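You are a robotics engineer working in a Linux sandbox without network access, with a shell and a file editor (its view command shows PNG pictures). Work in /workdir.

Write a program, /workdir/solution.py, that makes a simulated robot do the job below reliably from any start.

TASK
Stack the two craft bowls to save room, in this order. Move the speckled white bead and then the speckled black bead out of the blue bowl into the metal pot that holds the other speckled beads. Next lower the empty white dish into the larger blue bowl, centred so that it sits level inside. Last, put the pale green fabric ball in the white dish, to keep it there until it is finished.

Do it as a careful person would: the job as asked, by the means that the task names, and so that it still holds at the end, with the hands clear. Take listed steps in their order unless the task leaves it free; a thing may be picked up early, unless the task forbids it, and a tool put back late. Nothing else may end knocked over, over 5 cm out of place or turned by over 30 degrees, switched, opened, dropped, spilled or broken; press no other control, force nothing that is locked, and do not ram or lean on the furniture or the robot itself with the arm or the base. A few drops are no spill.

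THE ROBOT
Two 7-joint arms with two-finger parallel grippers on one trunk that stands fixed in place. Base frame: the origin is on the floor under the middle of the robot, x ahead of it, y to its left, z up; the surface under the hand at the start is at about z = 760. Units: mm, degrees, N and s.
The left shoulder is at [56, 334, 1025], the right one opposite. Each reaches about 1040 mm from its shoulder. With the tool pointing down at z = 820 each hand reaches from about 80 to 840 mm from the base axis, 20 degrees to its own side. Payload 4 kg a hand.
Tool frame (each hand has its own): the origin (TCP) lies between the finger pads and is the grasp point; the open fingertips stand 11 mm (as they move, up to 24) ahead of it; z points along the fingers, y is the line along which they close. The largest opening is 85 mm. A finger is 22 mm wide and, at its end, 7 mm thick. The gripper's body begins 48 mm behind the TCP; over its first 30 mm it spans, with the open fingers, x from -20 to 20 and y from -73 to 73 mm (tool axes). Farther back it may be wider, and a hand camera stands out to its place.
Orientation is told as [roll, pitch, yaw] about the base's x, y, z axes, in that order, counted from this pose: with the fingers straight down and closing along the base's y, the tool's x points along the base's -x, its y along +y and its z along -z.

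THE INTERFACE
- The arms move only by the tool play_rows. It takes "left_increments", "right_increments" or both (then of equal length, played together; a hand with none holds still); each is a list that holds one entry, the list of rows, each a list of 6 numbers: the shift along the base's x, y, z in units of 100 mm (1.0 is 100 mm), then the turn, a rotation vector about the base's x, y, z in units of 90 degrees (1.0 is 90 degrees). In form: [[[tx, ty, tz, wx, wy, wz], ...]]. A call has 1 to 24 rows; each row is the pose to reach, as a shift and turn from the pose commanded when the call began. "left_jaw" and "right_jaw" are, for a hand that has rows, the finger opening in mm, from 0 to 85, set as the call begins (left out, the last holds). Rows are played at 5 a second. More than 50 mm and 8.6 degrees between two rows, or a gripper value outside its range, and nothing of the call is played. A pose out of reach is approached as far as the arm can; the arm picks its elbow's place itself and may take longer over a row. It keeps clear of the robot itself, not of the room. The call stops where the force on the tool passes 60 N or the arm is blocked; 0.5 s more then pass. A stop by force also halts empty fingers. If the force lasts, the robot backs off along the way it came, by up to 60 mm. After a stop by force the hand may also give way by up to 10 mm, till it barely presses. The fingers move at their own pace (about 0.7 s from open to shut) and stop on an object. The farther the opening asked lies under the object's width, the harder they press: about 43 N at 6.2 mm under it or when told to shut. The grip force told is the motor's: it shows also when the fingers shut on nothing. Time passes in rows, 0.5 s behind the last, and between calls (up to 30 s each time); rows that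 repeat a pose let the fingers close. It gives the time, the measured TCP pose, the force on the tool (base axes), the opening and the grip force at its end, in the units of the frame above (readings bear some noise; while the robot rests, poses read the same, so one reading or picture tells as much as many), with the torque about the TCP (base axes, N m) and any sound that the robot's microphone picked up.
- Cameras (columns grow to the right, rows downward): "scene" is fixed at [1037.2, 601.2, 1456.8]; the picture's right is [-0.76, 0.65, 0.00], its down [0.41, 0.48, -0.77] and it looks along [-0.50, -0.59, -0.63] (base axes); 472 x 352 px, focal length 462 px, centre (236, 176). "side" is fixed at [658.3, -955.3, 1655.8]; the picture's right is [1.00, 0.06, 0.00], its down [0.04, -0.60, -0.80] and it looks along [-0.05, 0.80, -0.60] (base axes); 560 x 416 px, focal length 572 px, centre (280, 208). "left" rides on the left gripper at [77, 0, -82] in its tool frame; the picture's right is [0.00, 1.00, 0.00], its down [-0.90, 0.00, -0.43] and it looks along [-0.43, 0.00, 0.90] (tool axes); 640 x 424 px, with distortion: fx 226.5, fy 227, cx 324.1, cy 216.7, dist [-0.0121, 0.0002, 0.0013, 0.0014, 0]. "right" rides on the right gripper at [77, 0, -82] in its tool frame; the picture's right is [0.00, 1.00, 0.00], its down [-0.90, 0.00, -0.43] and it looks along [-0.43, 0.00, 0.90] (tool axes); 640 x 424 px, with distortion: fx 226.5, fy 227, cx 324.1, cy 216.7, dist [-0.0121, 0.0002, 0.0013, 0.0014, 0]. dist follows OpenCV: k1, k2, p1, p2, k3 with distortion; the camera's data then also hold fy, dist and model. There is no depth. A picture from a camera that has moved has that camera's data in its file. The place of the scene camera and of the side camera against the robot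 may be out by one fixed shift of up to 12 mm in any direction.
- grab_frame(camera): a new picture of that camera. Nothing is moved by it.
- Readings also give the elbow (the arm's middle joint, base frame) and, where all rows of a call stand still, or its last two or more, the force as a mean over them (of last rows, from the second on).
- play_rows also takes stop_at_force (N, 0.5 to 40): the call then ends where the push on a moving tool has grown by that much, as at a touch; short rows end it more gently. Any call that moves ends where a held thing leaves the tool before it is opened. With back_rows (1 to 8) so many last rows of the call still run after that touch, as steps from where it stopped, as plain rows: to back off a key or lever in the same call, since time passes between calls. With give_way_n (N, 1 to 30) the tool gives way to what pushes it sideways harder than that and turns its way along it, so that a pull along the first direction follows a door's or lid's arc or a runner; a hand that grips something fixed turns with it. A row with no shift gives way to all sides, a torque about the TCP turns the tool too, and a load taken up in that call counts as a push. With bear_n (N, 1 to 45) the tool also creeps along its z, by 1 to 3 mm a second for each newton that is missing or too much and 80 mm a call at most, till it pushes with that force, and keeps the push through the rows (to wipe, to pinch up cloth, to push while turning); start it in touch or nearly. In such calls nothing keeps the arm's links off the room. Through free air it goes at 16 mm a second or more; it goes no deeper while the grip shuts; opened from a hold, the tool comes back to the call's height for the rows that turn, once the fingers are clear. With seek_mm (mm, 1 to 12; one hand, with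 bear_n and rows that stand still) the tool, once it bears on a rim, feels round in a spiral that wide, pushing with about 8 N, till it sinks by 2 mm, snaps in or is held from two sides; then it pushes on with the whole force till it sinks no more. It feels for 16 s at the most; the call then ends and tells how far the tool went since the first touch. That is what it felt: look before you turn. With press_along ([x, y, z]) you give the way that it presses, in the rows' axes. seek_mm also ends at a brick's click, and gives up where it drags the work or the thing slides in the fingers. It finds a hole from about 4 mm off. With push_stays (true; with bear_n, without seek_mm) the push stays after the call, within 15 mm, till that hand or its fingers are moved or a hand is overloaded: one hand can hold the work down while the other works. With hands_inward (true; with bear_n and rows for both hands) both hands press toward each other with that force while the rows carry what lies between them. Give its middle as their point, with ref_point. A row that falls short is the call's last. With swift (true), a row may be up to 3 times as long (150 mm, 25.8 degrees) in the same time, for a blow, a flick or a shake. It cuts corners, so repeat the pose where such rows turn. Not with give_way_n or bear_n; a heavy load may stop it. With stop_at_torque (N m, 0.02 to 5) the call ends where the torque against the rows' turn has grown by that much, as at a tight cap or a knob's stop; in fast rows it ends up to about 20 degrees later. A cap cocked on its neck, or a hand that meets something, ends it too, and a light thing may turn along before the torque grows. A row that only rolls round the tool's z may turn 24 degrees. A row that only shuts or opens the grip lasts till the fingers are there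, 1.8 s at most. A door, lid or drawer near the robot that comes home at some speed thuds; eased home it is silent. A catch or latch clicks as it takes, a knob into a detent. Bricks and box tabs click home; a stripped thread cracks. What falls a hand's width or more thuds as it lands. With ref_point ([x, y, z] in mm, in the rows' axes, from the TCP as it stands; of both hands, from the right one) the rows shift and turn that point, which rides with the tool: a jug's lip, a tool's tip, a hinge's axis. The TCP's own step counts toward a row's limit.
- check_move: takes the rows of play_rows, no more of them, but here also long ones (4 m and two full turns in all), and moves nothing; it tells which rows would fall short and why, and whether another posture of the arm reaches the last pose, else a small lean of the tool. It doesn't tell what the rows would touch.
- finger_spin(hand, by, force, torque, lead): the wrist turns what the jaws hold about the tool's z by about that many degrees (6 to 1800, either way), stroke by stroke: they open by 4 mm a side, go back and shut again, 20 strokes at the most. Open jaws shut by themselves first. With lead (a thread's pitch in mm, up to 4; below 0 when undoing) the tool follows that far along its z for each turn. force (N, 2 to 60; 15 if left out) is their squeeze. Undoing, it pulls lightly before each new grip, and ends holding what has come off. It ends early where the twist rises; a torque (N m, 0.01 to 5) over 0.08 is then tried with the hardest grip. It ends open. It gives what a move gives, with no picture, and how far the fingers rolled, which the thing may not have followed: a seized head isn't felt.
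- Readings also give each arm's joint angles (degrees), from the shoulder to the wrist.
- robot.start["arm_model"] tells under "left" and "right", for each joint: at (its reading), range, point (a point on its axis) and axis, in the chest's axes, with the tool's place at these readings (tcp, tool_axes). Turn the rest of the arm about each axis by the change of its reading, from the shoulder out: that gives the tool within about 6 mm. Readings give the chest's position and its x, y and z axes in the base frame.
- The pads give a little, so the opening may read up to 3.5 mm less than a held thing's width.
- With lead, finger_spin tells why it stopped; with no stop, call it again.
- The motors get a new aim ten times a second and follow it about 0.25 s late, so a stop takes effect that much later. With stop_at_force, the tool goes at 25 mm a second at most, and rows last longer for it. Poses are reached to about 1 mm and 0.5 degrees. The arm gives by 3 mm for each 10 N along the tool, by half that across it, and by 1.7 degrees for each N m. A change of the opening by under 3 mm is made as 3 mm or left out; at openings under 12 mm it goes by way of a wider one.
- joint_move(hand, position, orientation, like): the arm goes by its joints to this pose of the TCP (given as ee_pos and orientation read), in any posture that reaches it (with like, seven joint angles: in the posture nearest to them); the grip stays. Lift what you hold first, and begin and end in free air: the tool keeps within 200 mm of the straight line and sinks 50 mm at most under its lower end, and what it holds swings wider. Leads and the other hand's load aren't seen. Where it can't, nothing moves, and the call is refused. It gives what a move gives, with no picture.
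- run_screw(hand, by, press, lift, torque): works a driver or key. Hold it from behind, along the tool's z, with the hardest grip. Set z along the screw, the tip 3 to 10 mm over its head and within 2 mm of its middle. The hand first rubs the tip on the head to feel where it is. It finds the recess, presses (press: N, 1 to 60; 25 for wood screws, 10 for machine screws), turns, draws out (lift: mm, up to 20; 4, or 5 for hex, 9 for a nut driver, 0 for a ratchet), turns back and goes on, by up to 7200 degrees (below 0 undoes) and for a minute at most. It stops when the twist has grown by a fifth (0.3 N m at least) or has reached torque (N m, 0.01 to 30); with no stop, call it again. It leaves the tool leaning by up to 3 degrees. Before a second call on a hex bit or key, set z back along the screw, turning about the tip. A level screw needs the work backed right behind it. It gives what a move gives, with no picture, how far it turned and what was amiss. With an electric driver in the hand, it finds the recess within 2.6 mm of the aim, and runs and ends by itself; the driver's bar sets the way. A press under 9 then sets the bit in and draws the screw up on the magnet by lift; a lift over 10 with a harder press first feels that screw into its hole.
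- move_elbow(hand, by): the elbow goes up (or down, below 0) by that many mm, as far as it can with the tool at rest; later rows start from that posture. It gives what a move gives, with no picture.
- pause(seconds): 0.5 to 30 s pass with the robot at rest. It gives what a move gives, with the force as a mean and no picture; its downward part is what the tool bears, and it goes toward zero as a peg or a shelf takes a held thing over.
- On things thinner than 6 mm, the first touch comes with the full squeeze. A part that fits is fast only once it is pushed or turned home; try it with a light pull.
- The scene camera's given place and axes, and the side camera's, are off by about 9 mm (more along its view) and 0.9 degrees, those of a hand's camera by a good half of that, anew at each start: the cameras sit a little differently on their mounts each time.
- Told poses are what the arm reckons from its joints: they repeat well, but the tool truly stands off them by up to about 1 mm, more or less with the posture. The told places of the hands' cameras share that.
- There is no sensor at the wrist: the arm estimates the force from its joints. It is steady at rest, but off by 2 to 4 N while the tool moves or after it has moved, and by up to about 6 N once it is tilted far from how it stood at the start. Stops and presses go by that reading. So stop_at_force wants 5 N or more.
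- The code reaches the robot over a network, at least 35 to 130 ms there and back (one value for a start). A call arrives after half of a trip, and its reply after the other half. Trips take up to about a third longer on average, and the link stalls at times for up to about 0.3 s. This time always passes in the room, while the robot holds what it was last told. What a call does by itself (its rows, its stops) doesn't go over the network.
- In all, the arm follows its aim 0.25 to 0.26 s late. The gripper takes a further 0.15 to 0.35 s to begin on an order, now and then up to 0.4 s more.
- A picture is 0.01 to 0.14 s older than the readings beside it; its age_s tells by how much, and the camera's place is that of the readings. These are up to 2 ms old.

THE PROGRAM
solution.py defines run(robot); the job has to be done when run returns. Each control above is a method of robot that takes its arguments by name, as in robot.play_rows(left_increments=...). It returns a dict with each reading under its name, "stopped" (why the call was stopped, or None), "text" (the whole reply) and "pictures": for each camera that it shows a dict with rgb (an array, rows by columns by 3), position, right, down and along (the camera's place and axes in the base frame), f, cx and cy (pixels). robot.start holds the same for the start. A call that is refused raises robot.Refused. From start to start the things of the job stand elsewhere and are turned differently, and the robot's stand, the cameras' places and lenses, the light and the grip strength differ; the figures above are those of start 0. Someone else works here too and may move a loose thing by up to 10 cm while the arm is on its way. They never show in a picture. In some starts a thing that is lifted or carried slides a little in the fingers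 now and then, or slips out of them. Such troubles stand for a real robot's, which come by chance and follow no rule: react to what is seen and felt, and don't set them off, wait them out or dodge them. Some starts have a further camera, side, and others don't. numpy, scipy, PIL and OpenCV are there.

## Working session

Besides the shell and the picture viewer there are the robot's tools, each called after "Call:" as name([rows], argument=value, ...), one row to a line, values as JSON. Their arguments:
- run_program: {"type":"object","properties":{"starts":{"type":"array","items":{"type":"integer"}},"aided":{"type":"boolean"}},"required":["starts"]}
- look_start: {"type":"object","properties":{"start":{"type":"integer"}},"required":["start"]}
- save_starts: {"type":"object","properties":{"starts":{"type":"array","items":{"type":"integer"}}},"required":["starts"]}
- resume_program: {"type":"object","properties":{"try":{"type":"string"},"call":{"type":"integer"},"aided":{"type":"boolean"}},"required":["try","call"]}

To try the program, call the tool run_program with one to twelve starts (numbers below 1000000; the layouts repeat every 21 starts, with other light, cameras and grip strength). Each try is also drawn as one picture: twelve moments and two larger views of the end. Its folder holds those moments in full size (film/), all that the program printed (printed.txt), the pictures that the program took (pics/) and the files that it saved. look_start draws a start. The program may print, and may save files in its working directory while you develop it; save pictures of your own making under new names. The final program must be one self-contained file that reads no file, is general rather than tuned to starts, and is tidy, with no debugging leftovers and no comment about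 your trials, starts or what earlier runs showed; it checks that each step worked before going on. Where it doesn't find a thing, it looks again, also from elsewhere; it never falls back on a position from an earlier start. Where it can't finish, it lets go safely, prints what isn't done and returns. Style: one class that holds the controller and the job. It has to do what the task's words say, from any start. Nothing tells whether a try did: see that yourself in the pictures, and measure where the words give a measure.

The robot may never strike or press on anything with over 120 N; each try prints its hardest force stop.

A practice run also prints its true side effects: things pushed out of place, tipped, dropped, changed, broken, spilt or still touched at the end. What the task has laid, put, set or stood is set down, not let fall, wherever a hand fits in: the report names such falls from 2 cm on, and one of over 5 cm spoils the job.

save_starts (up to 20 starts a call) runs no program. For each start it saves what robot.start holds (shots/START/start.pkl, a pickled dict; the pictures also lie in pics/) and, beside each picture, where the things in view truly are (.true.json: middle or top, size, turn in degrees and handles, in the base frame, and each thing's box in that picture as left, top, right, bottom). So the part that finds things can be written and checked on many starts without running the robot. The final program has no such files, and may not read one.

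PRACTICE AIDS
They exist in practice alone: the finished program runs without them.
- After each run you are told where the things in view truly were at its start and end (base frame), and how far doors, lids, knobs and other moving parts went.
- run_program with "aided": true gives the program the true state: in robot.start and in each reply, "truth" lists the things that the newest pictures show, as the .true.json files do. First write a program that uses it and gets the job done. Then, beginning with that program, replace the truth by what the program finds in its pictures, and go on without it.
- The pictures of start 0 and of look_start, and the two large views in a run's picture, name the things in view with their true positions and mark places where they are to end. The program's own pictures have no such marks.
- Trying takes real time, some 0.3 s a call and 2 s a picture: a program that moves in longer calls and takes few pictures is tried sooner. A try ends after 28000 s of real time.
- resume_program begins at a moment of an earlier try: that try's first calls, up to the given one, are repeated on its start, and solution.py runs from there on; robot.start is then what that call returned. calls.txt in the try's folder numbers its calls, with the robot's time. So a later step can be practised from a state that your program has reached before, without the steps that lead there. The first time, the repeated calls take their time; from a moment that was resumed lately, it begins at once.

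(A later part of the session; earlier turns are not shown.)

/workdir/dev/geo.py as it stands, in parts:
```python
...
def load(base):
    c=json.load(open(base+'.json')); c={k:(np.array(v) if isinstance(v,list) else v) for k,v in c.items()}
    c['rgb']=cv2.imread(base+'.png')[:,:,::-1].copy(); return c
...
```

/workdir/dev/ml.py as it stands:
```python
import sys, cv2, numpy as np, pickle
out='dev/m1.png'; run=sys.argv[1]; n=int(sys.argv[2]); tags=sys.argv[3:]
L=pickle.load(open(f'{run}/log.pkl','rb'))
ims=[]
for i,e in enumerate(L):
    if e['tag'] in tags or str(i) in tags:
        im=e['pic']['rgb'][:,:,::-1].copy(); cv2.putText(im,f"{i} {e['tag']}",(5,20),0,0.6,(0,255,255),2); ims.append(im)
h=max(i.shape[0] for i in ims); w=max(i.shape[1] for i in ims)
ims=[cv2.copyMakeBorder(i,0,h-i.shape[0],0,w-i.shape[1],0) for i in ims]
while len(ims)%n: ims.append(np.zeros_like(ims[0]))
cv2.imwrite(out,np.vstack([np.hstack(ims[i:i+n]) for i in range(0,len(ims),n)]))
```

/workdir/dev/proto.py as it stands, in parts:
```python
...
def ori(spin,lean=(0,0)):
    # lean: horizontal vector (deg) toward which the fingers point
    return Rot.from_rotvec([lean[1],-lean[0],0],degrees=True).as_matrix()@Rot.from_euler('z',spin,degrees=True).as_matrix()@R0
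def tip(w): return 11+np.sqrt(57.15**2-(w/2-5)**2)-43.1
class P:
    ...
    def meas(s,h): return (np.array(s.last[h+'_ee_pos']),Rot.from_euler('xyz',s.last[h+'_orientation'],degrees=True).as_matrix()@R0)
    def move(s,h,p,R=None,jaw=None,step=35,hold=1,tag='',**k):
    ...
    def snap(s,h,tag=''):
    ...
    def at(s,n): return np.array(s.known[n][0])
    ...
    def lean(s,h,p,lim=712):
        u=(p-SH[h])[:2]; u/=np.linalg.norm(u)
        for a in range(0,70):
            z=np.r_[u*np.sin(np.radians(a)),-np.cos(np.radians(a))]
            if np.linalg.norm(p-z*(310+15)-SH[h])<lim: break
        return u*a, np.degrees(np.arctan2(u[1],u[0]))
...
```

```bash
cd /workdir; head -30 runs/005_start2/printed.txt | cut -c1-260; python3 -c "
import pickle
for s in (1,2,5,14):
    L=pickle.load(open(f'runs/005_start{s}/log.pkl','rb'))
    for e in L:
        if 'ball' in e['tag']: print(s,e['tag'],e['read']['right_ee_pos'],e['read']['right_orientation'],[(t['name'][:8],t['centre'],t.get('tilt')) for t in e['truth'] if t['name'] in ('fabric ball','leather thimble','stray fabric scrap')])
"; python3 dev/ml.py runs/005_start5 3 ballfar preball atball gripball liftball overdish done
```

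```text
    T survey pot of finished beads ([898.0, 193.0, 790.0], 0, [760.0, 821.0])
    T survey sorting dish ([553.0, 171.0, 776.0], 0, [760.0, 791.0])
    T survey scrap bowl ([570.0, 0.0, 782.0], 0, [760.0, 803.0])
    T survey fabric ball ([855.0, -220.0, 781.0], 0, [766.0, 796.0])
15.4  left [569.   61.4 912.1] off 38.4 14.5 w44.5 g0.1 F[-0.6, 0.4, 1.6] j[175 -68  92  71  69  96   9]  ['left hand out of reach, approached as far as the arm can: row 11 (row 11: joint 1 at its end (1 is at the shoulder); short by 19.0 mm and 7.0 degrees)']
[array([570.,  18., 780.]), array([570., -18., 780.])]
16.2  left [568.7  60.1 910. ] off 76.2 14.5 w44.5 g0.0 F[-0.4, 0.3, 1.1] j[176 -69  90  71  70  96   8]  ['left hand out of reach, approached as far as the arm can: row 1 (row 1: joint 1 at its end (1 is at the shoulder); short by 24.0 mm and 5.0 degrees)']
17.4 down left [569.4  57.1 897.2] off 108.0 0.5 w44.5 g0.0 F[-0.6, -0.3, 0.9] j[175 -69  94  72  68  93   8]  ['left hand out of reach, approached as far as the arm can: row 1 (row 1: joint 1 at its end (1 is at the shoulder); short by 17.0 mm and 0.0 degrees
19.5 jaw left [568.9  56.8 897.3] off 0.6 0.4 w16.5 g0.1 F[-0.6, -0.2, 0.6] j[175 -69  94  72  68  93   8]  []
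20.3 lift left [569.1  56.3 897.1] off 44.2 0.4 w16.5 g0.1 F[0.0, -0.1, 0.3] j[175 -70  91  72  70  94   8]  ['left hand out of reach, approached as far as the arm can: row 1 (row 1: joint 1 at its end (1 is at the shoulder); short by 14.0 mm and 0.0 degrees)'
24.2 carry left [890.4 194.9 874.4] off 0.6 0.3 w16.5 g0.1 F[-1.2, -0.7, -0.7] j[173 -79  98  34  86  68 -20]  []
pot beads [[  0.   0. 777.]
 [-28.   2. 777.]
 [-12.  26. 777.]
 [-16. -24. 777.]
 [ 16.  23. 777.]
 [ 12. -26. 777.]
 [ 29.  -2. 777.]]
drop (np.float64(795.0699376557634), array([912., 184., 797.]))
25.3  left [897.  189.9 866.1] off 10.9 0.3 w16.5 g0.1 F[-0.1, -1.7, -0.3] j[175 -81  94  30  90  69 -18]  ['left hand out of reach, approached as far as the arm can: row 1 (row 1: joint 1 at its end (1 is at the shoulder); short by 10.0 mm and 0.0 degrees)']
27.4 lower left [902.7 188.  827.5] off 14.3 0.2 w16.5 g0.0 F[-1.6, -1.6, 0.9] j[175 -84  92  31  93  67 -18]  ['left hand out of reach, approached as far as the arm can: row 2 (row 2: joint 1 at its end (1 is at the shoulder); short by 15.0 mm and 0.0 degrees
29.3 jaw left [902.6 187.9 827.5] off 0.1 0.0 w36.4 g0.0 F[-1.5, -1.6, 0.9] j[175 -84  92  31  93  67 -18]  []
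30.2  left [902.6 187.5 839.1] off 40.6 0.2 w36.4 g0.1 F[-0.5, -0.5, 0.6] j[175 -83  95  30  90  66 -18]  ['left hand out of reach, approached as far as the arm can: row 1 (row 1: joint 1 at its end (1 is at the shoulder); short by 6.0 mm and 0.0 degrees)']
pot beads [[  0.   0. 777.]
 [ 12. -26. 777.]
 [ 29.  -2. 777.]
 [-16. -24. 777.]
 [ 16.  23. 777.]
 [-28.   2. 777.]
 [-12.  26. 777.]]
1 ballfar [600.0, -249.4, 959.7] [0.0, 20.2, 179.9] [('fabric b', [805.0, -170.0, 781.0], 0), ('stray fa', [784.0, -209.0, 766.0], None), ('leather ', [816.0, -225.0, 772.0], 0)]
1 preball [795.5, -172.2, 914.5] [0.0, 11.9, -167.8] [('fabric b', [805.0, -170.0, 781.0], 0), ('stray fa', [784.0, -209.0, 766.0], None), ('leather ', [816.0, -225.0, 772.0], 0), ('stray fa', [860.0, -124.0, 766.0], None), ('stray fa', [883.0, -191.0, 766.0], None), ('stray fa', [890.0, -188.0, 766.0], None)]
1 preball [798.1, -171.4, 856.4] [0.0, 11.9, -167.7] [('fabric b', [805.0, -170.0, 781.0], 0), ('stray fa', [784.0, -209.0, 766.0], None), ('leather ', [816.0, -225.0, 772.0], 0), ('stray fa', [860.0, -124.0, 766.0], None), ('stray fa', [883.0, -191.0, 766.0], None), ('stray fa', [890.0, -188.0, 766.0], None)]
1 atball [801.2, -170.5, 798.6] [0.0, 11.9, -167.8] [('fabric b', [801.0, -170.0, 781.0], 28), ('stray fa', [784.0, -209.0, 766.0], None), ('leather ', [816.0, -225.0, 772.0], 0), ('stray fa', [860.0, -124.0, 766.0], None), ('stray fa', [883.0, -191.0, 766.0], None), ('stray fa', [890.0, -188.0, 766.0], None)]
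1 gripball [801.1, -170.7, 799.8] [0.0, 12.0, -167.8] [('fabric b', [799.0, -171.0, 781.0], 34), ('stray fa', [784.0, -209.0, 766.0], None), ('leather ', [816.0, -225.0, 772.0], 0), ('stray fa', [860.0, -124.0, 766.0], None), ('stray fa', [883.0, -191.0, 766.0], None), ('stray fa', [890.0, -188.0, 766.0], None)]
1 liftball [801.2, -171.0, 848.1] [0.0, 11.9, -167.8] [('fabric b', [799.0, -172.0, 829.0], 34), ('stray fa', [784.0, -209.0, 766.0], None), ('leather ', [816.0, -225.0, 772.0], 0), ('stray fa', [860.0, -124.0, 766.0], None), ('stray fa', [883.0, -191.0, 766.0], None), ('stray fa', [890.0, -188.0, 766.0], None)]
2 ballfar [599.7, -249.6, 960.3] [0.0, 20.0, 179.8] [('fabric b', [855.0, -220.0, 781.0], 0), ('stray fa', [834.0, -259.0, 766.0], None), ('leather ', [866.0, -275.0, 772.0], 0)]
2 preball [840.5, -221.6, 913.6] [0.1, 19.3, -172.0] [('fabric b', [855.0, -220.0, 781.0], 0), ('stray fa', [834.0, -259.0, 766.0], None), ('leather ', [866.0, -275.0, 772.0], 0), ('stray fa', [910.0, -174.0, 766.0], None), ('stray fa', [933.0, -241.0, 766.0], None), ('stray fa', [940.0, -238.0, 766.0], None)]
2 preball [844.8, -221.6, 855.3] [0.1, 19.3, -172.1] [('fabric b', [855.0, -220.0, 781.0], 0), ('stray fa', [834.0, -259.0, 766.0], None), ('leather ', [866.0, -275.0, 772.0], 0), ('stray fa', [910.0, -174.0, 766.0], None), ('stray fa', [933.0, -241.0, 766.0], None), ('stray fa', [940.0, -238.0, 766.0], None)]
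2 atball [849.1, -220.5, 796.9] [0.0, 19.3, -172.1] [('fabric b', [852.0, -221.0, 781.0], 27), ('stray fa', [834.0, -259.0, 766.0], None), ('leather ', [866.0, -275.0, 772.0], 0), ('stray fa', [910.0, -174.0, 766.0], None), ('stray fa', [933.0, -241.0, 766.0], None), ('stray fa', [940.0, -238.0, 766.0], None)]
2 gripball [849.1, -220.5, 798.1] [0.0, 19.3, -172.0] [('fabric b', [850.0, -220.0, 781.0], 32), ('stray fa', [834.0, -259.0, 766.0], None), ('leather ', [866.0, -275.0, 772.0], 0), ('stray fa', [910.0, -174.0, 766.0], None), ('stray fa', [933.0, -241.0, 766.0], None), ('stray fa', [940.0, -238.0, 766.0], None)]
2 liftball [849.6, -220.7, 848.2] [0.0, 19.3, -172.0] [('fabric b', [850.0, -220.0, 831.0], 32), ('stray fa', [834.0, -259.0, 766.0], None), ('leather ', [866.0, -275.0, 772.0], 0), ('stray fa', [910.0, -174.0, 766.0], None), ('stray fa', [933.0, -241.0, 766.0], None), ('stray fa', [940.0, -238.0, 766.0], None)]
5 ballfar [600.2, -249.6, 959.4] [0.2, 19.7, 179.9] [('fabric b', [905.0, -220.0, 781.0], 0), ('stray fa', [884.0, -259.0, 766.0], None), ('leather ', [916.0, -275.0, 772.0], 0), ('stray fa', [960.0, -174.0, 766.0], None), ('stray fa', [998.0, -267.0, 766.0], None)]
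5 preball [884.6, -222.4, 910.0] [0.2, 27.6, -172.6] [('fabric b', [905.0, -220.0, 781.0], 0), ('stray fa', [884.0, -259.0, 766.0], None), ('leather ', [916.0, -275.0, 772.0], 0), ('stray fa', [960.0, -174.0, 766.0], None), ('stray fa', [983.0, -241.0, 766.0], None)]
5 preball [890.4, -221.7, 853.2] [0.2, 27.7, -172.7] [('fabric b', [905.0, -220.0, 781.0], 0), ('stray fa', [884.0, -259.0, 766.0], None), ('leather ', [916.0, -275.0, 772.0], 0), ('stray fa', [960.0, -174.0, 766.0], None), ('stray fa', [983.0, -241.0, 766.0], None), ('stray fa', [990.0, -238.0, 766.0], None)]
5 atball [897.2, -221.0, 796.4] [0.1, 27.7, -172.7] [('fabric b', [903.0, -211.0, 781.0], 30), ('stray fa', [884.0, -259.0, 766.0], None), ('leather ', [916.0, -275.0, 772.0], 0), ('stray fa', [960.0, -174.0, 766.0], None), ('stray fa', [983.0, -241.0, 766.0], None), ('stray fa', [990.0, -238.0, 766.0], None)]
5 gripball [897.1, -220.8, 797.6] [0.1, 27.7, -172.7] [('fabric b', [905.0, -220.0, 782.0], 40), ('stray fa', [884.0, -260.0, 766.0], None), ('leather ', [916.0, -275.0, 772.0], 0), ('stray fa', [960.0, -174.0, 766.0], None), ('stray fa', [983.0, -241.0, 766.0], None), ('stray fa', [990.0, -238.0, 766.0], None)]
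5 liftball [897.0, -221.1, 846.5] [0.1, 27.7, -172.7] [('fabric b', [905.0, -220.0, 831.0], 40), ('stray fa', [884.0, -260.0, 766.0], None), ('leather ', [916.0, -275.0, 772.0], 0), ('stray fa', [960.0, -174.0, 766.0], None), ('stray fa', [983.0, -241.0, 766.0], None), ('stray fa', [990.0, -238.0, 766.0], None)]
14 ballfar [599.8, -249.9, 959.8] [-0.1, 20.0, -180.0] [('fabric b', [855.0, -169.0, 781.0], 0), ('stray fa', [834.0, -209.0, 766.0], None), ('leather ', [866.0, -225.0, 772.0], 0), ('stray fa', [910.0, -124.0, 766.0], None)]
14 preball [839.9, -171.9, 912.2] [0.0, 20.0, -167.9] [('fabric b', [855.0, -169.0, 781.0], 0), ('stray fa', [834.0, -209.0, 766.0], None), ('leather ', [866.0, -225.0, 772.0], 0), ('stray fa', [910.0, -124.0, 766.0], None), ('stray fa', [933.0, -191.0, 766.0], None), ('stray fa', [940.0, -188.0, 766.0], None)]
14 preball [843.8, -171.1, 855.5] [0.0, 20.1, -167.9] [('fabric b', [855.0, -169.0, 781.0], 0), ('stray fa', [834.0, -209.0, 766.0], None), ('leather ', [866.0, -225.0, 772.0], 0), ('stray fa', [910.0, -124.0, 766.0], None), ('stray fa', [933.0, -191.0, 766.0], None), ('stray fa', [940.0, -188.0, 766.0], None)]
14 atball [848.7, -169.7, 796.7] [0.0, 20.1, -167.9] [('fabric b', [856.0, -160.0, 781.0], 2), ('stray fa', [834.0, -209.0, 766.0], None), ('leather ', [866.0, -225.0, 772.0], 0), ('stray fa', [910.0, -124.0, 766.0], None), ('stray fa', [933.0, -191.0, 766.0], None), ('stray fa', [940.0, -188.0, 766.0], None)]
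14 gripball [849.1, -170.4, 798.0] [0.0, 20.2, -168.0] [('fabric b', [857.0, -169.0, 781.0], 0), ('stray fa', [834.0, -209.0, 766.0], None), ('leather ', [866.0, -225.0, 772.0], 0), ('stray fa', [910.0, -124.0, 766.0], None), ('stray fa', [933.0, -191.0, 766.0], None), ('stray fa', [940.0, -188.0, 766.0], None)]
14 liftball [848.8, -170.7, 847.3] [0.0, 20.1, -167.9] [('fabric b', [857.0, -169.0, 830.0], 0), ('stray fa', [834.0, -209.0, 766.0], None), ('leather ', [866.0, -225.0, 772.0], 0), ('stray fa', [910.0, -124.0, 766.0], None), ('stray fa', [933.0, -191.0, 766.0], None), ('stray fa', [940.0, -188.0, 766.0], None)]
```

View /workdir/dev/m1.png

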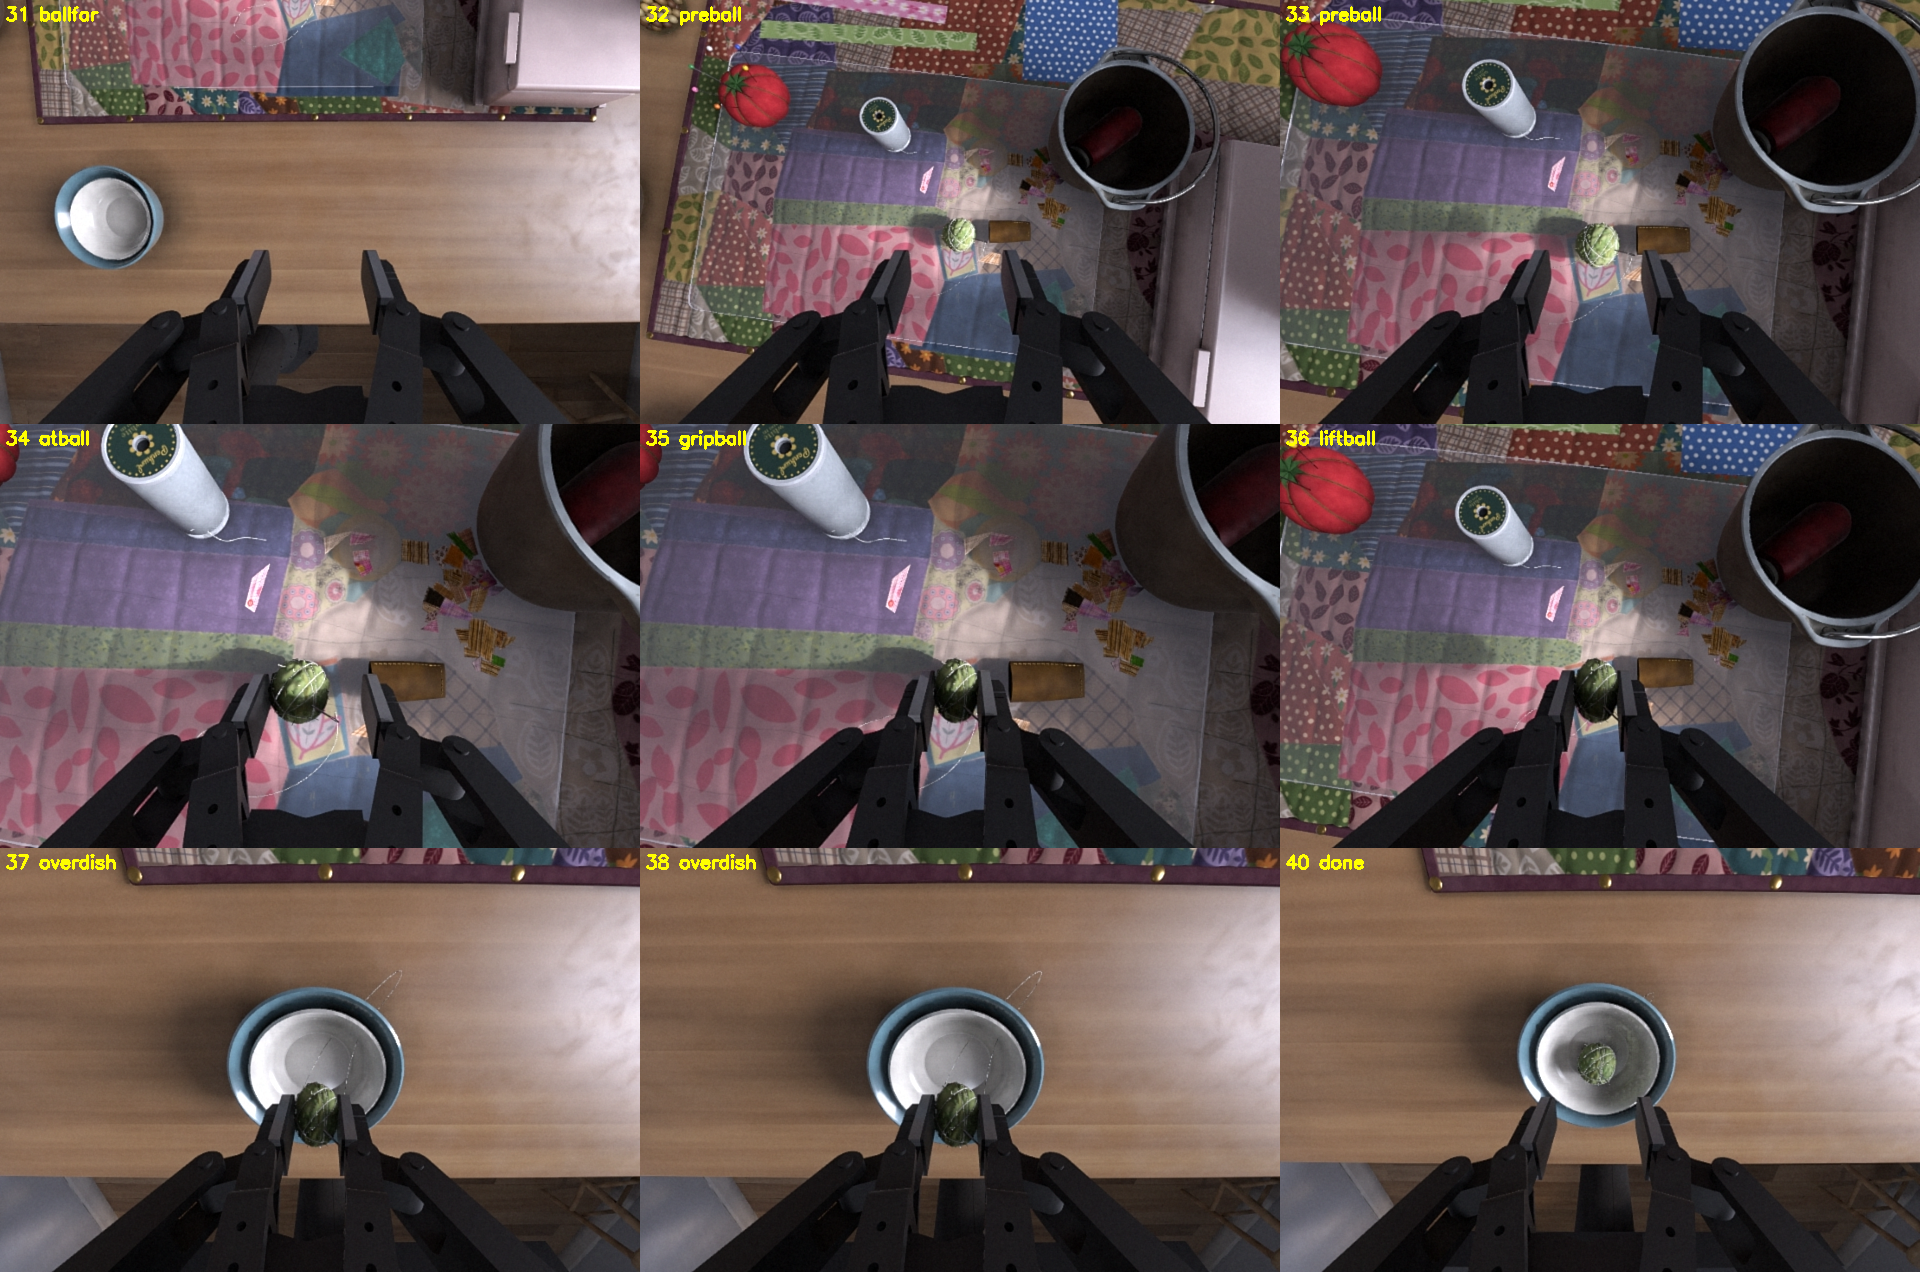

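```bash
cd /workdir; python3 -c "
import pickle, numpy as np, cv2
for s in range(40):
    d=pickle.load(open(f'shots/{s}/start.pkl','rb'))
    print(s,np.round(d['left_joint angles']).astype(int),np.round(d['left_elbow']).astype(int),np.round(d['right_joint angles']).astype(int),np.round(d['right_elbow']).astype(int))
ims=[]
for s in (1,2,5,14):
    L=pickle.load(open(f'runs/005_start{s}/log.pkl','rb'))
    row=[]
    for e in [e for e in L if e['tag'] in('preball','atball','gripball','done')][1:]:
        im=e['pic']['rgb'][185:315,250:390,::-1]; row.append(cv2.resize((255*(im/255)**.75).astype(np.uint8),None,fx=3,fy=3,interpolation=cv2.INTER_CUBIC))
    ims.append(np.hstack(row))
cv2.imwrite('dev/m1.png',np.vstack(ims))
"
```

```text
0 [-41  38 -79  85  37  87 143] [ 245  505 1360] [  8  23 -33  83  13  77 139] [ 221 -314 1413]
1 [-58  34 -95  90  34  93 144] [ 173  530 1377] [ 45  18   0  78   0  84 136] [ 158 -241 1424]
2 [134 -46  79  90  45  98 128] [ 275  535 1323] [-22  29 -56  82  24  82 145] [ 242 -411 1395]
3 [  2   9 -20  88   3  83 158] [ 122  334 1441] [  6  19 -32  72  10  91 143] [ 193 -321 1424]
4 [-10  10 -34  88   6  84 155] [ 129  348 1440] [ -5  18 -42  83  12  84 143] [ 186 -348 1426]
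5 [ -8  23 -33  81  12  80 156] [ 216  359 1415] [ 11  20 -26  78   9  83 143] [ 200 -308 1421]
6 [-37  24 -65  82  21  88 153] [ 184  435 1413] [ 39  16  -5  81   2  82 136] [ 155 -261 1429]
7 [ -3  13 -32  84   7  85 150] [ 154  341 1435] [ 34  10  -5  78   1  92 141] [ 124 -293 1439]
8 [131 -40  85  93  40  91 134] [ 241  524 1351] [  7  20 -32  73  10  90 143] [ 197 -319 1422]
9 [-31  27 -53  80  21  83 158] [ 215  433 1403] [  5  22 -35  84  13  78 139] [ 216 -323 1416]
10 [  2   6 -17  89   2  85 161] [ 106  334 1443] [ 14  21 -24  74   8  87 143] [ 203 -301 1420]
11 [ -9  18 -25  86   8  78 163] [ 184  355 1426] [  3  17 -32  79   9  87 146] [ 180 -330 1428]
12 [139 -45  82  86  45  98 128] [ 289  513 1327] [ 12  22 -27  80  10  80 141] [ 212 -304 1416]
13 [ -2   3 -16  87   1  90 166] [  79  336 1445] [ 21  22 -18  66   6  93 142] [ 208 -279 1415]
14 [  35   28   68   87  -26   82 -146] [ 231  220 1394] [  8  20 -31  79  10  84 142] [ 201 -317 1421]
15 [ -5  12 -32  88   6  82 153] [ 142  344 1437] [-31  22 -72  88  21  85 138] [ 184 -416 1418]
16 [  1  22 -39  85  14  79 140] [ 211  335 1418] [ -3  16 -38  79  10  88 146] [ 175 -343 1429]
17 [-23  23 -49  83  17  82 154] [ 204  398 1414] [  8  22 -31  82  12  79 140] [ 216 -313 1415]
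18 [ -5  10 -29  89   5  82 156] [ 130  342 1440] [-15  14 -48  77  11  93 148] [ 155 -363 1433]
19 [ -8  21 -28  83  10  79 159] [ 203  355 1420] [ -5  32 -44  75  22  82 142] [ 276 -357 1385]
20 [  4   8 -18  82   2  91 159] [ 116  332 1442] [  0  16 -34  77   9  90 147] [ 170 -337 1431]
21 [  0  10 -24  86   4  84 156] [ 129  336 1440] [ 36   9  -2  79   0  92 142] [ 118 -295 1440]
22 [  30   29   72   86  -28   85 -137] [ 249  234 1388] [ 42  15   0  78   0  87 138] [ 143 -263 1432]
23 [-13  28 -47  79  21  82 146] [ 249  381 1398] [ -6  18 -42  84  12  82 143] [ 185 -351 1426]
24 [ -7   5 -23  86   2  90 164] [  90  339 1444] [  2  22 -38  85  14  77 139] [ 216 -331 1416]
25 [ -8  15 -20  83   5  83 167] [ 167  350 1431] [ -7  16 -39  87  10  81 147] [ 168 -350 1431]
26 [-10  20 -48  86  14  82 141] [ 193  360 1423] [-26  30 -64  80  27  86 143] [ 241 -429 1392]
27 [-52  33 -87  91  33  88 143] [ 191  514 1380] [ 12  20 -26  78   9  84 143] [ 200 -308 1421]
28 [ -8  20 -27  85   9  77 160] [ 199  355 1421] [ 12  20 -27  75   9  87 143] [ 201 -306 1420]
29 [-52  36 -96  84  36  98 141] [ 197  528 1370] [ 19  22 -21  75   8  84 141] [ 212 -285 1414]
30 [ -6   5 -23  86   2  90 163] [  91  339 1444] [  4  19 -33  79  10  85 143] [ 192 -326 1424]
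31 [-25  21 -47  88  16  77 157] [ 190  399 1419] [  1  21 -38  84  13  79 140] [ 210 -333 1418]
32 [ -1  15 -34  79   8  88 148] [ 168  338 1432] [ -2  16 -36  79   9  88 147] [ 173 -340 1430]
33 [128 -39  65  92  36 104 120] [ 228  528 1356] [  9  22 -32  81  12  80 140] [ 214 -313 1416]
34 [ -3   8 -24  86   3  87 159] [ 114  339 1442] [ 13  20 -25  73   8  89 143] [ 199 -304 1421]
35 [129 -36  84  85  36  97 139] [ 221  511 1369] [ 14  20 -25  70   8  92 143] [ 199 -303 1421]
36 [  0   7 -20  84   2  89 160] [ 112  335 1442] [ -3  16 -38  79  10  88 146] [ 175 -342 1429]
37 [ -4   9 -26  87   4  85 157] [ 120  340 1441] [-32  34 -73  84  32  85 139] [ 249 -458 1379]
38 [  0  14 -30  78   7  91 150] [ 156  336 1435] [ -1  31 -39  73  19  82 144] [ 275 -341 1386]
39 [ -9  19 -27  86   9  76 161] [ 194  357 1423] [  2  17 -32  79   9  87 146] [ 179 -331 1428]
```

View /workdir/dev/m1.png

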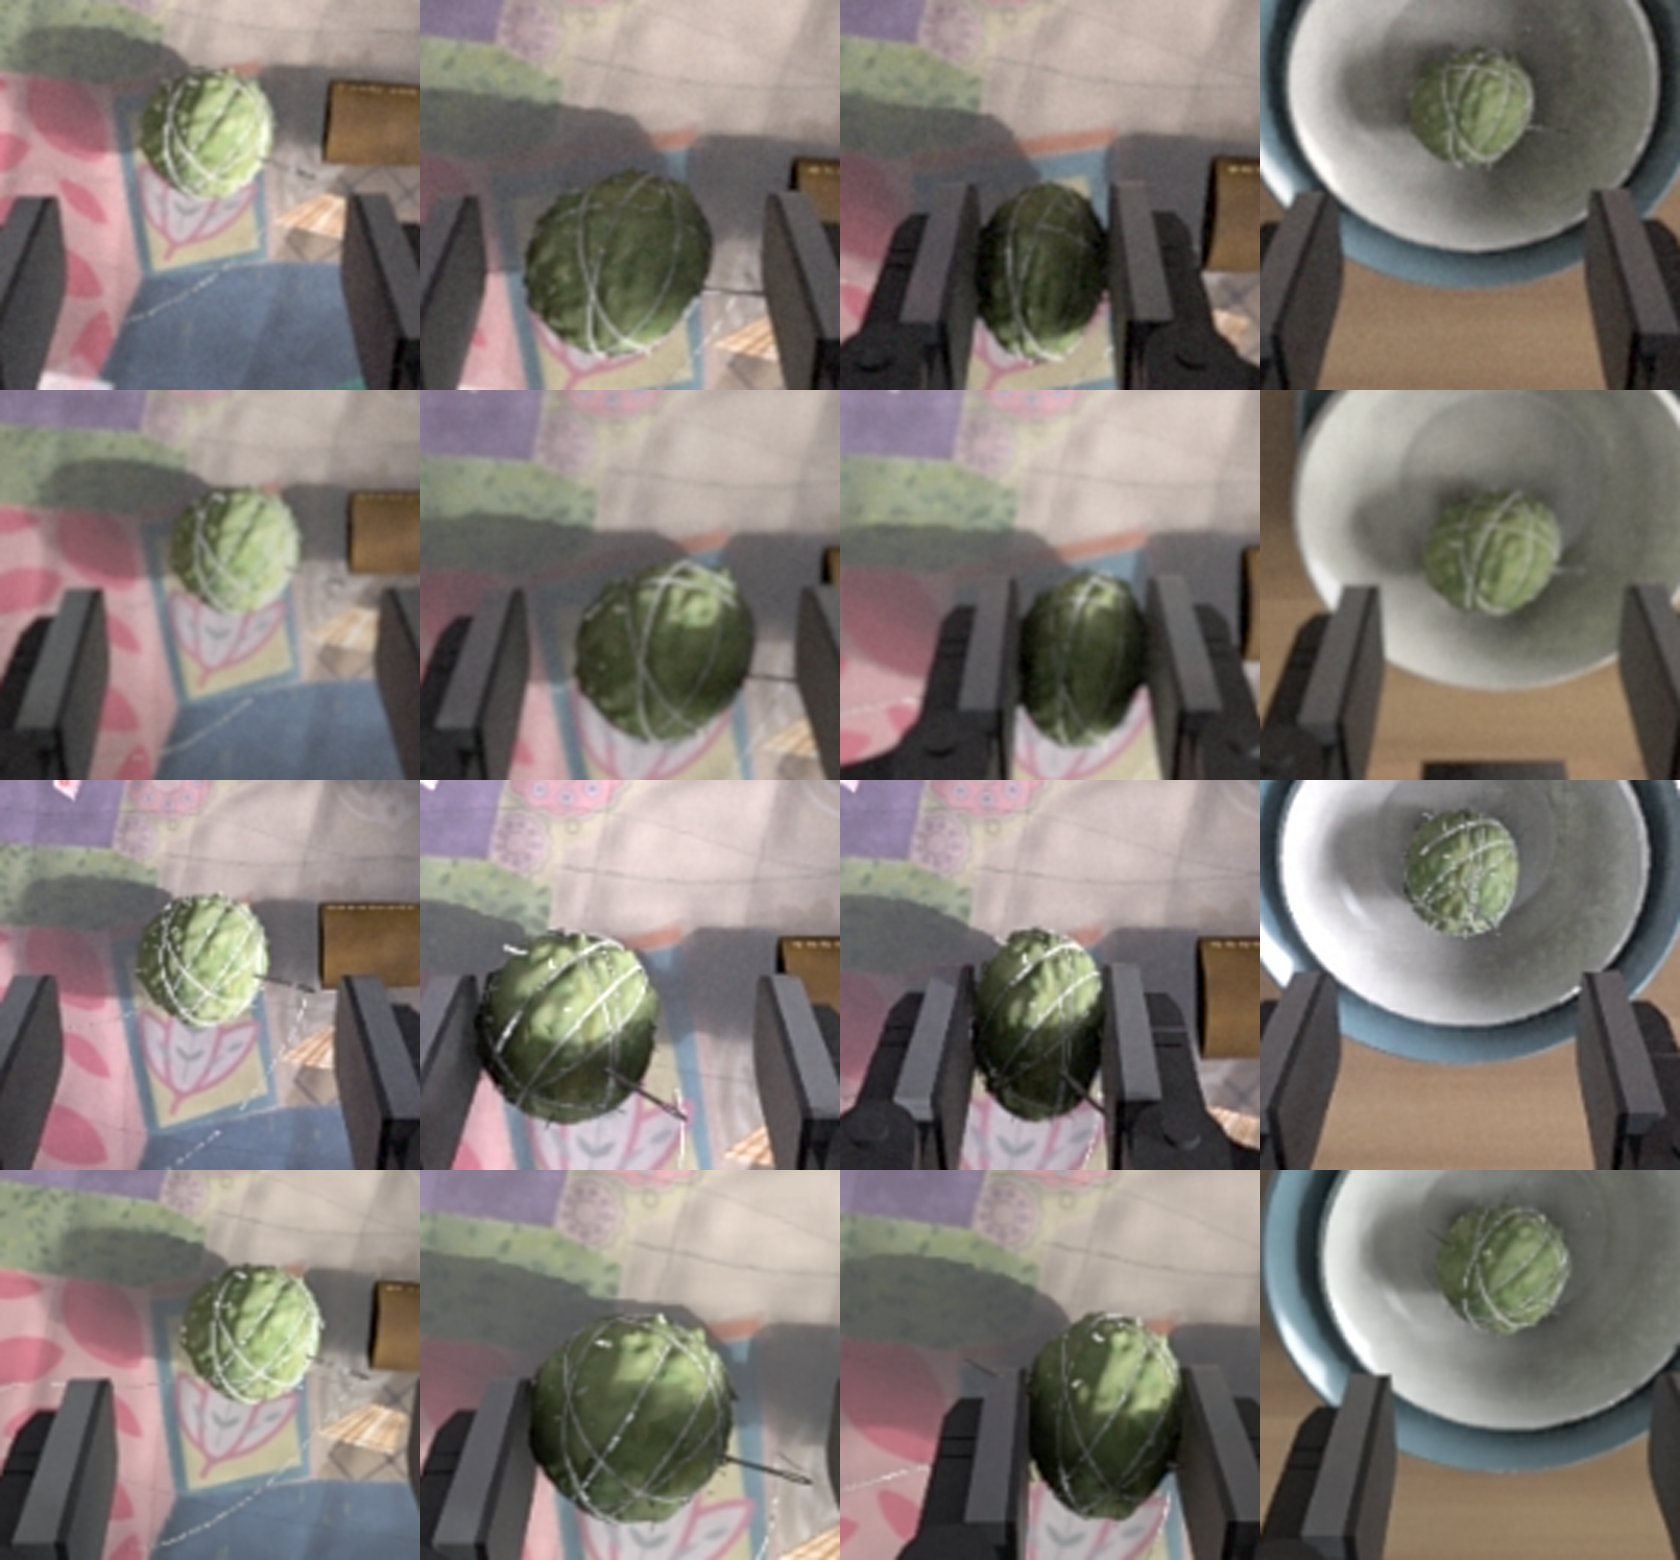

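```bash
cd /workdir; cat > dev/exp1.py <<'E'

class X(P):
    def jm(s,h,p,o,like):
        try:
            s.last=r=s.r.joint_move(hand=h,position=p,orientation=o,like=like)
            s.cur[h]=s.meas(h); print('jm',r['clock'],r[h+'_ee_pos'],r[h+'_orientation'],r[h+'_joint angles'],r['stopped'],r['text'][:100].replace('\n','|')); return True
        except s.r.Refused as e: print('refused',e); return False
    def run(s):
        print(s.last['left_joint angles'],s.last['right_joint angles'])
        s.jm('right',[400,-330,1080],[0,0,180],[0,10,0,85,0,85,0])
        if not s.jm('left',[400,330,1080],[0,0,180],[0,10,0,85,0,85,0]):
            s.move('left',[370,334,1135])
            print(s.last['left_joint angles'])
            s.jm('left',[370,334,1135],[0,0,180],[0,10,0,85,0,85,0])
        h='right'; A='fabric ball'
        s.move(h,[750,-250,960],ori(180,(25,0)),jaw=52); s.snap(h,'ballfar')
        for w,dsp in ((85,0),(66,0),(52,-35),(52,35),(52,0)):
            a=s.at(A); ln,az=s.lean(h,a+[0,0,40]); R=ori(180+az+dsp,ln); off=-R[:,2]*(tip(34)-4)
            print('try',w,dsp)
            s.move(h,a+off+[0,0,50],R,jaw=w)
            for z in (24,16,8,0):
                s.move(h,a+off+[0,0,z],step=6); s.snap(h,f'z{z}')
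            s.move(h,a+off+[0,0,50]); s.snap(h,'up')
        pickle.dump(s.log,open('log.pkl','wb'))
def run(robot): X(robot).run()
E
cat dev/proto.py dev/exp1.py > solution.py
```

```text
(no output)
```

Call:
run_program(starts=[2,14], aided=true)

```text
start 2: the program ran to its end; ended at 63 s after 59 calls; force stops 0; side effects: none; picture: runs/006_start2/film.png
truly, at the start (base frame, mm): finished fabric bead middle [570.0, 18.0, 780.0], turned -90.0 degrees; pot of finished beads middle [898.0, 193.0, 790.0], turned 155.0 degrees; finished fabric bead middle [570.0, -18.0, 780.0], turned -90.0 degrees; sorting dish middle [553.0, 171.0, 776.0], turned 172.0 degrees; scrap bowl middle [570.0, 0.0, 782.0], turned -90.0 degrees; fabric ball middle [855.0, -220.0, 781.0], turned -90.0 degrees; stray fabric scrap middle [834.0, -259.0, 766.0], its own corners [[828.0, -245.0, 766.0], [827.0, -267.0, 766.0], [839.0, -268.0, 766.0], [840.0, -257.0, 766.0]], 100% lying open
truly, at the end (base frame, mm): finished fabric bead middle [570.0, 18.0, 780.0], turned -90.0 degrees; pot of finished beads middle [898.0, 193.0, 790.0], turned 155.0 degrees; finished fabric bead middle [570.0, -18.0, 780.0], turned -90.0 degrees; sorting dish middle [553.0, 171.0, 776.0], turned 172.0 degrees; scrap bowl middle [570.0, 0.0, 782.0], turned -90.0 degrees; fabric ball middle [849.0, -225.0, 781.0], turned -74.0 degrees; stray fabric scrap middle [834.0, -259.0, 766.0], its own corners [[828.0, -245.0, 766.0], [827.0, -267.0, 766.0], [839.0, -268.0, 766.0], [840.0, -257.0, 766.0]], 100% lying open; leather thimble middle [866.0, -275.0, 772.0], turned -82.0 degrees; stray fabric scrap middle [910.0, -174.0, 766.0], its own corners [[899.0, -169.0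, 766.0], [896.0, -175.0, 766.0], [928.0, -180.0, 766.0], [917.0, -171.0, 766.0]], 100% lying open; frosted craft mat middle [884.0, -150.0, 765.0], turned -90.0 degrees; fabric scrap middle [902.0, -287.0, 766.0], its own corners [[898.0, -280.0, 766.0], [898.0, -292.0, 766.0], [908.0, -290.0, 766.0], [908.0, -290.0, 766.0]], 100% lying open; stray fabric scrap middle [933.0, -241.0, 766.0], its own corners [[927.0, -240.0, 766.0], [932.0, -246.0, 766.0], [938.0, -243.0, 767.0], [935.0, -234.0, 766.0]], 100% lying open; fabric scrap middle [907.0, -286.0, 766.0], its own corners [[903.0, -283.0, 766.0], [906.0, -290.0, 766.0], [912.0, -289.0, 767.0], [909.0, -284.0, 766.0]], 100% lying open; fabric scrap middle [912.0, -285.0, 766.0], its own corners [[912.0, -280.0, 766.0], [908.0, -286.0, 766.0], [913.0, -292.0, 766.0], [916.0, -280.0, 766.0]], 100% lying open; stray fabric scrap middle [940.0, -238.0, 766.0], its own corners [[935.0, -234.0, 766.0], [937.0, -244.0, 766.0], [945.0, -242.0, 766.0], [942.0, -232.0, 766.0]], 100% lying open; fabric scrap middle [919.0, -287.0, 766.0], its own corners [[916.0, -280.0, 766.0], [912.0, -291.0, 766.0], [920.0, -294.0, 766.0], [927.0, -283.0, 766.0]], 100% lying open
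[134.4, -45.7, 78.8, 89.9, 45.2, 98.0, 127.8] [-21.6, 29.0, -56.5, 82.3, 24.2, 81.5, 144.9]
jm 8.0 [400.0, -330.3, 1080.1] [-0.1, -0.1, -179.9] [-4.6, 4.4, -4.6, 95.7, 0.2, 80.0, 0.1] None clock: 8.0|left_ee_pos: [462.2, 285.6, 1062.1]|left_orientation: [-0.1, 0.0, 0.0]|left_contact_force
jm 15.2 [400.0, 330.6, 1080.0] [0.0, 0.0, -180.0] [1.2, 4.1, 1.6, 95.9, -0.1, 80.0, 0.4] None clock: 15.2|left_ee_pos: [400.0, 330.6, 1080.0]|left_orientation: [0.0, 0.0, -180.0]|left_contact_fo
    T ballfar pot of finished beads ([898.0, 193.0, 790.0], 0, [760.0, 821.0])
    T ballfar sorting dish ([553.0, 171.0, 776.0], 0, [760.0, 791.0])
    T ballfar scrap bowl ([570.0, 0.0, 782.0], 0, [760.0, 803.0])
    T ballfar fabric ball ([855.0, -220.0, 781.0], 0, [766.0, 796.0])
try 85 0
try 66 0
try 52 -35
    T z8 fabric ball ([856.0, -219.0, 781.0], 0, [766.0, 796.0])
try 52 35
try 52 0
    T z8 fabric ball ([856.0, -220.0, 781.0], 7, [764.0, 798.0])
    T z0 fabric ball ([856.0, -225.0, 781.0], 25, [760.0, 803.0])
    T up fabric ball ([849.0, -225.0, 781.0], 35, [754.0, 807.0])

start 14: the program ran to its end; ended at 61 s after 59 calls; force stops 0; side effects: none; picture: runs/006_start14/film.png
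truly, at the start (base frame, mm): finished fabric bead middle [570.0, 68.0, 780.0], turned -90.0 degrees; pot of finished beads middle [936.0, 340.0, 790.0], turned -124.0 degrees; finished fabric bead middle [570.0, 32.0, 780.0], turned -90.0 degrees; sorting dish middle [689.0, 439.0, 776.0], turned 45.0 degrees; scrap bowl middle [570.0, 50.0, 782.0], turned -90.0 degrees; fabric ball middle [855.0, -169.0, 781.0], turned -90.0 degrees
truly, at the end (base frame, mm): finished fabric bead middle [570.0, 68.0, 780.0], turned -90.0 degrees; pot of finished beads middle [936.0, 340.0, 790.0], turned -124.0 degrees; finished fabric bead middle [570.0, 32.0, 780.0], turned -90.0 degrees; sorting dish middle [689.0, 439.0, 776.0], turned 45.0 degrees; scrap bowl middle [570.0, 50.0, 782.0], turned -90.0 degrees; fabric ball middle [856.0, -167.0, 781.0], turned -90.0 degrees; threaded needle middle [855.0, -175.0, 787.0], turned 83.0 degrees; stray fabric scrap middle [834.0, -209.0, 766.0], its own corners [[828.0, -195.0, 766.0], [827.0, -217.0, 766.0], [839.0, -218.0, 766.0], [840.0, -207.0, 766.0]], 100% lying open; leather thimble middle [866.0, -225.0, 772.0], turned -82.0 degrees; stray fabric scrap middle [910.0, -124.0, 766.0], its own corners [[899.0, -119.0, 766.0], [896.0, -125.0, 766.0], [928.0, -130.0, 766.0], [917.0, -120.0, 766.0]], 100% lying open; frosted craft mat middle [885.0, -99.0, 765.0], turned -90.0 degrees; fabric scrap middle [902.0, -237.0, 766.0], its own corners [[899.0, -230.0, 766.0], [898.0, -242.0, 766.0], [908.0, -240.0, 766.0], [908.0, -240.0, 766.0]], 100% lying open; stray fabric scrap middle [933.0, -191.0, 766.0], its own corners [[927.0, -189.0, 766.0], [932.0, -196.0, 766.0], [939.0, -193.0, 767.0], [935.0, -183.0, 766.0]],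 100% lying open; fabric scrap middle [907.0, -236.0, 766.0], its own corners [[903.0, -233.0, 766.0], [906.0, -240.0, 766.0], [912.0, -239.0, 767.0], [909.0, -234.0, 766.0]], 100% lying open; fabric scrap middle [912.0, -234.0, 766.0], its own corners [[912.0, -230.0, 766.0], [908.0, -236.0, 766.0], [913.0, -242.0, 766.0], [916.0, -230.0, 766.0]], 100% lying open; stray fabric scrap middle [940.0, -188.0, 766.0], its own corners [[935.0, -184.0, 766.0], [937.0, -194.0, 766.0], [945.0, -192.0, 766.0], [942.0, -182.0, 766.0]], 100% lying open
truly, parts that move: bail of the small aluminium pot turns from 0 (shut) to 165 (open) degrees: -0 at the start, -0 to -0 on the way, -0 at the end; sewing box lid turns from 0 (shut) to 93 (open) degrees: -0 at the start, -0 to -0 on the way, -0 at the end
[35.4, 28.0, 67.8, 87.4, -26.0, 82.1, -146.4] [7.7, 20.1, -30.7, 78.7, 10.1, 83.8, 142.1]
jm 7.9 [400.0, -329.5, 1080.2] [0.0, -0.1, -179.7] [1.1, 4.2, 1.3, 95.8, -0.1, 80.1, 0.5] None clock: 7.9|left_ee_pos: [493.0, 387.3, 1037.9]|left_orientation: [0.0, 0.0, 0.0]|left_contact_force:
jm 16.0 [400.0, 330.4, 1079.8] [0.0, 0.1, -180.0] [4.8, 3.9, 5.5, 96.2, -0.4, 79.7, 0.8] None clock: 16.0|left_ee_pos: [400.0, 330.4, 1079.8]|left_orientation: [0.0, 0.1, -180.0]|left_contact_fo
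    T ballfar pot of finished beads ([936.0, 340.0, 790.0], 0, [760.0, 821.0])
    T ballfar sorting dish ([689.0, 439.0, 776.0], 0, [760.0, 791.0])
    T ballfar scrap bowl ([570.0, 50.0, 782.0], 0, [760.0, 803.0])
    T ballfar fabric ball ([855.0, -169.0, 781.0], 0, [766.0, 796.0])
try 85 0
try 66 0
try 52 -35
    T z8 fabric ball ([855.0, -169.0, 782.0], 0, [766.0, 797.0])
    T z0 fabric ball ([855.0, -169.0, 781.0], 0, [766.0, 796.0])
try 52 35
try 52 0
    T z8 fabric ball ([856.0, -167.0, 781.0], 0, [766.0, 796.0])
```

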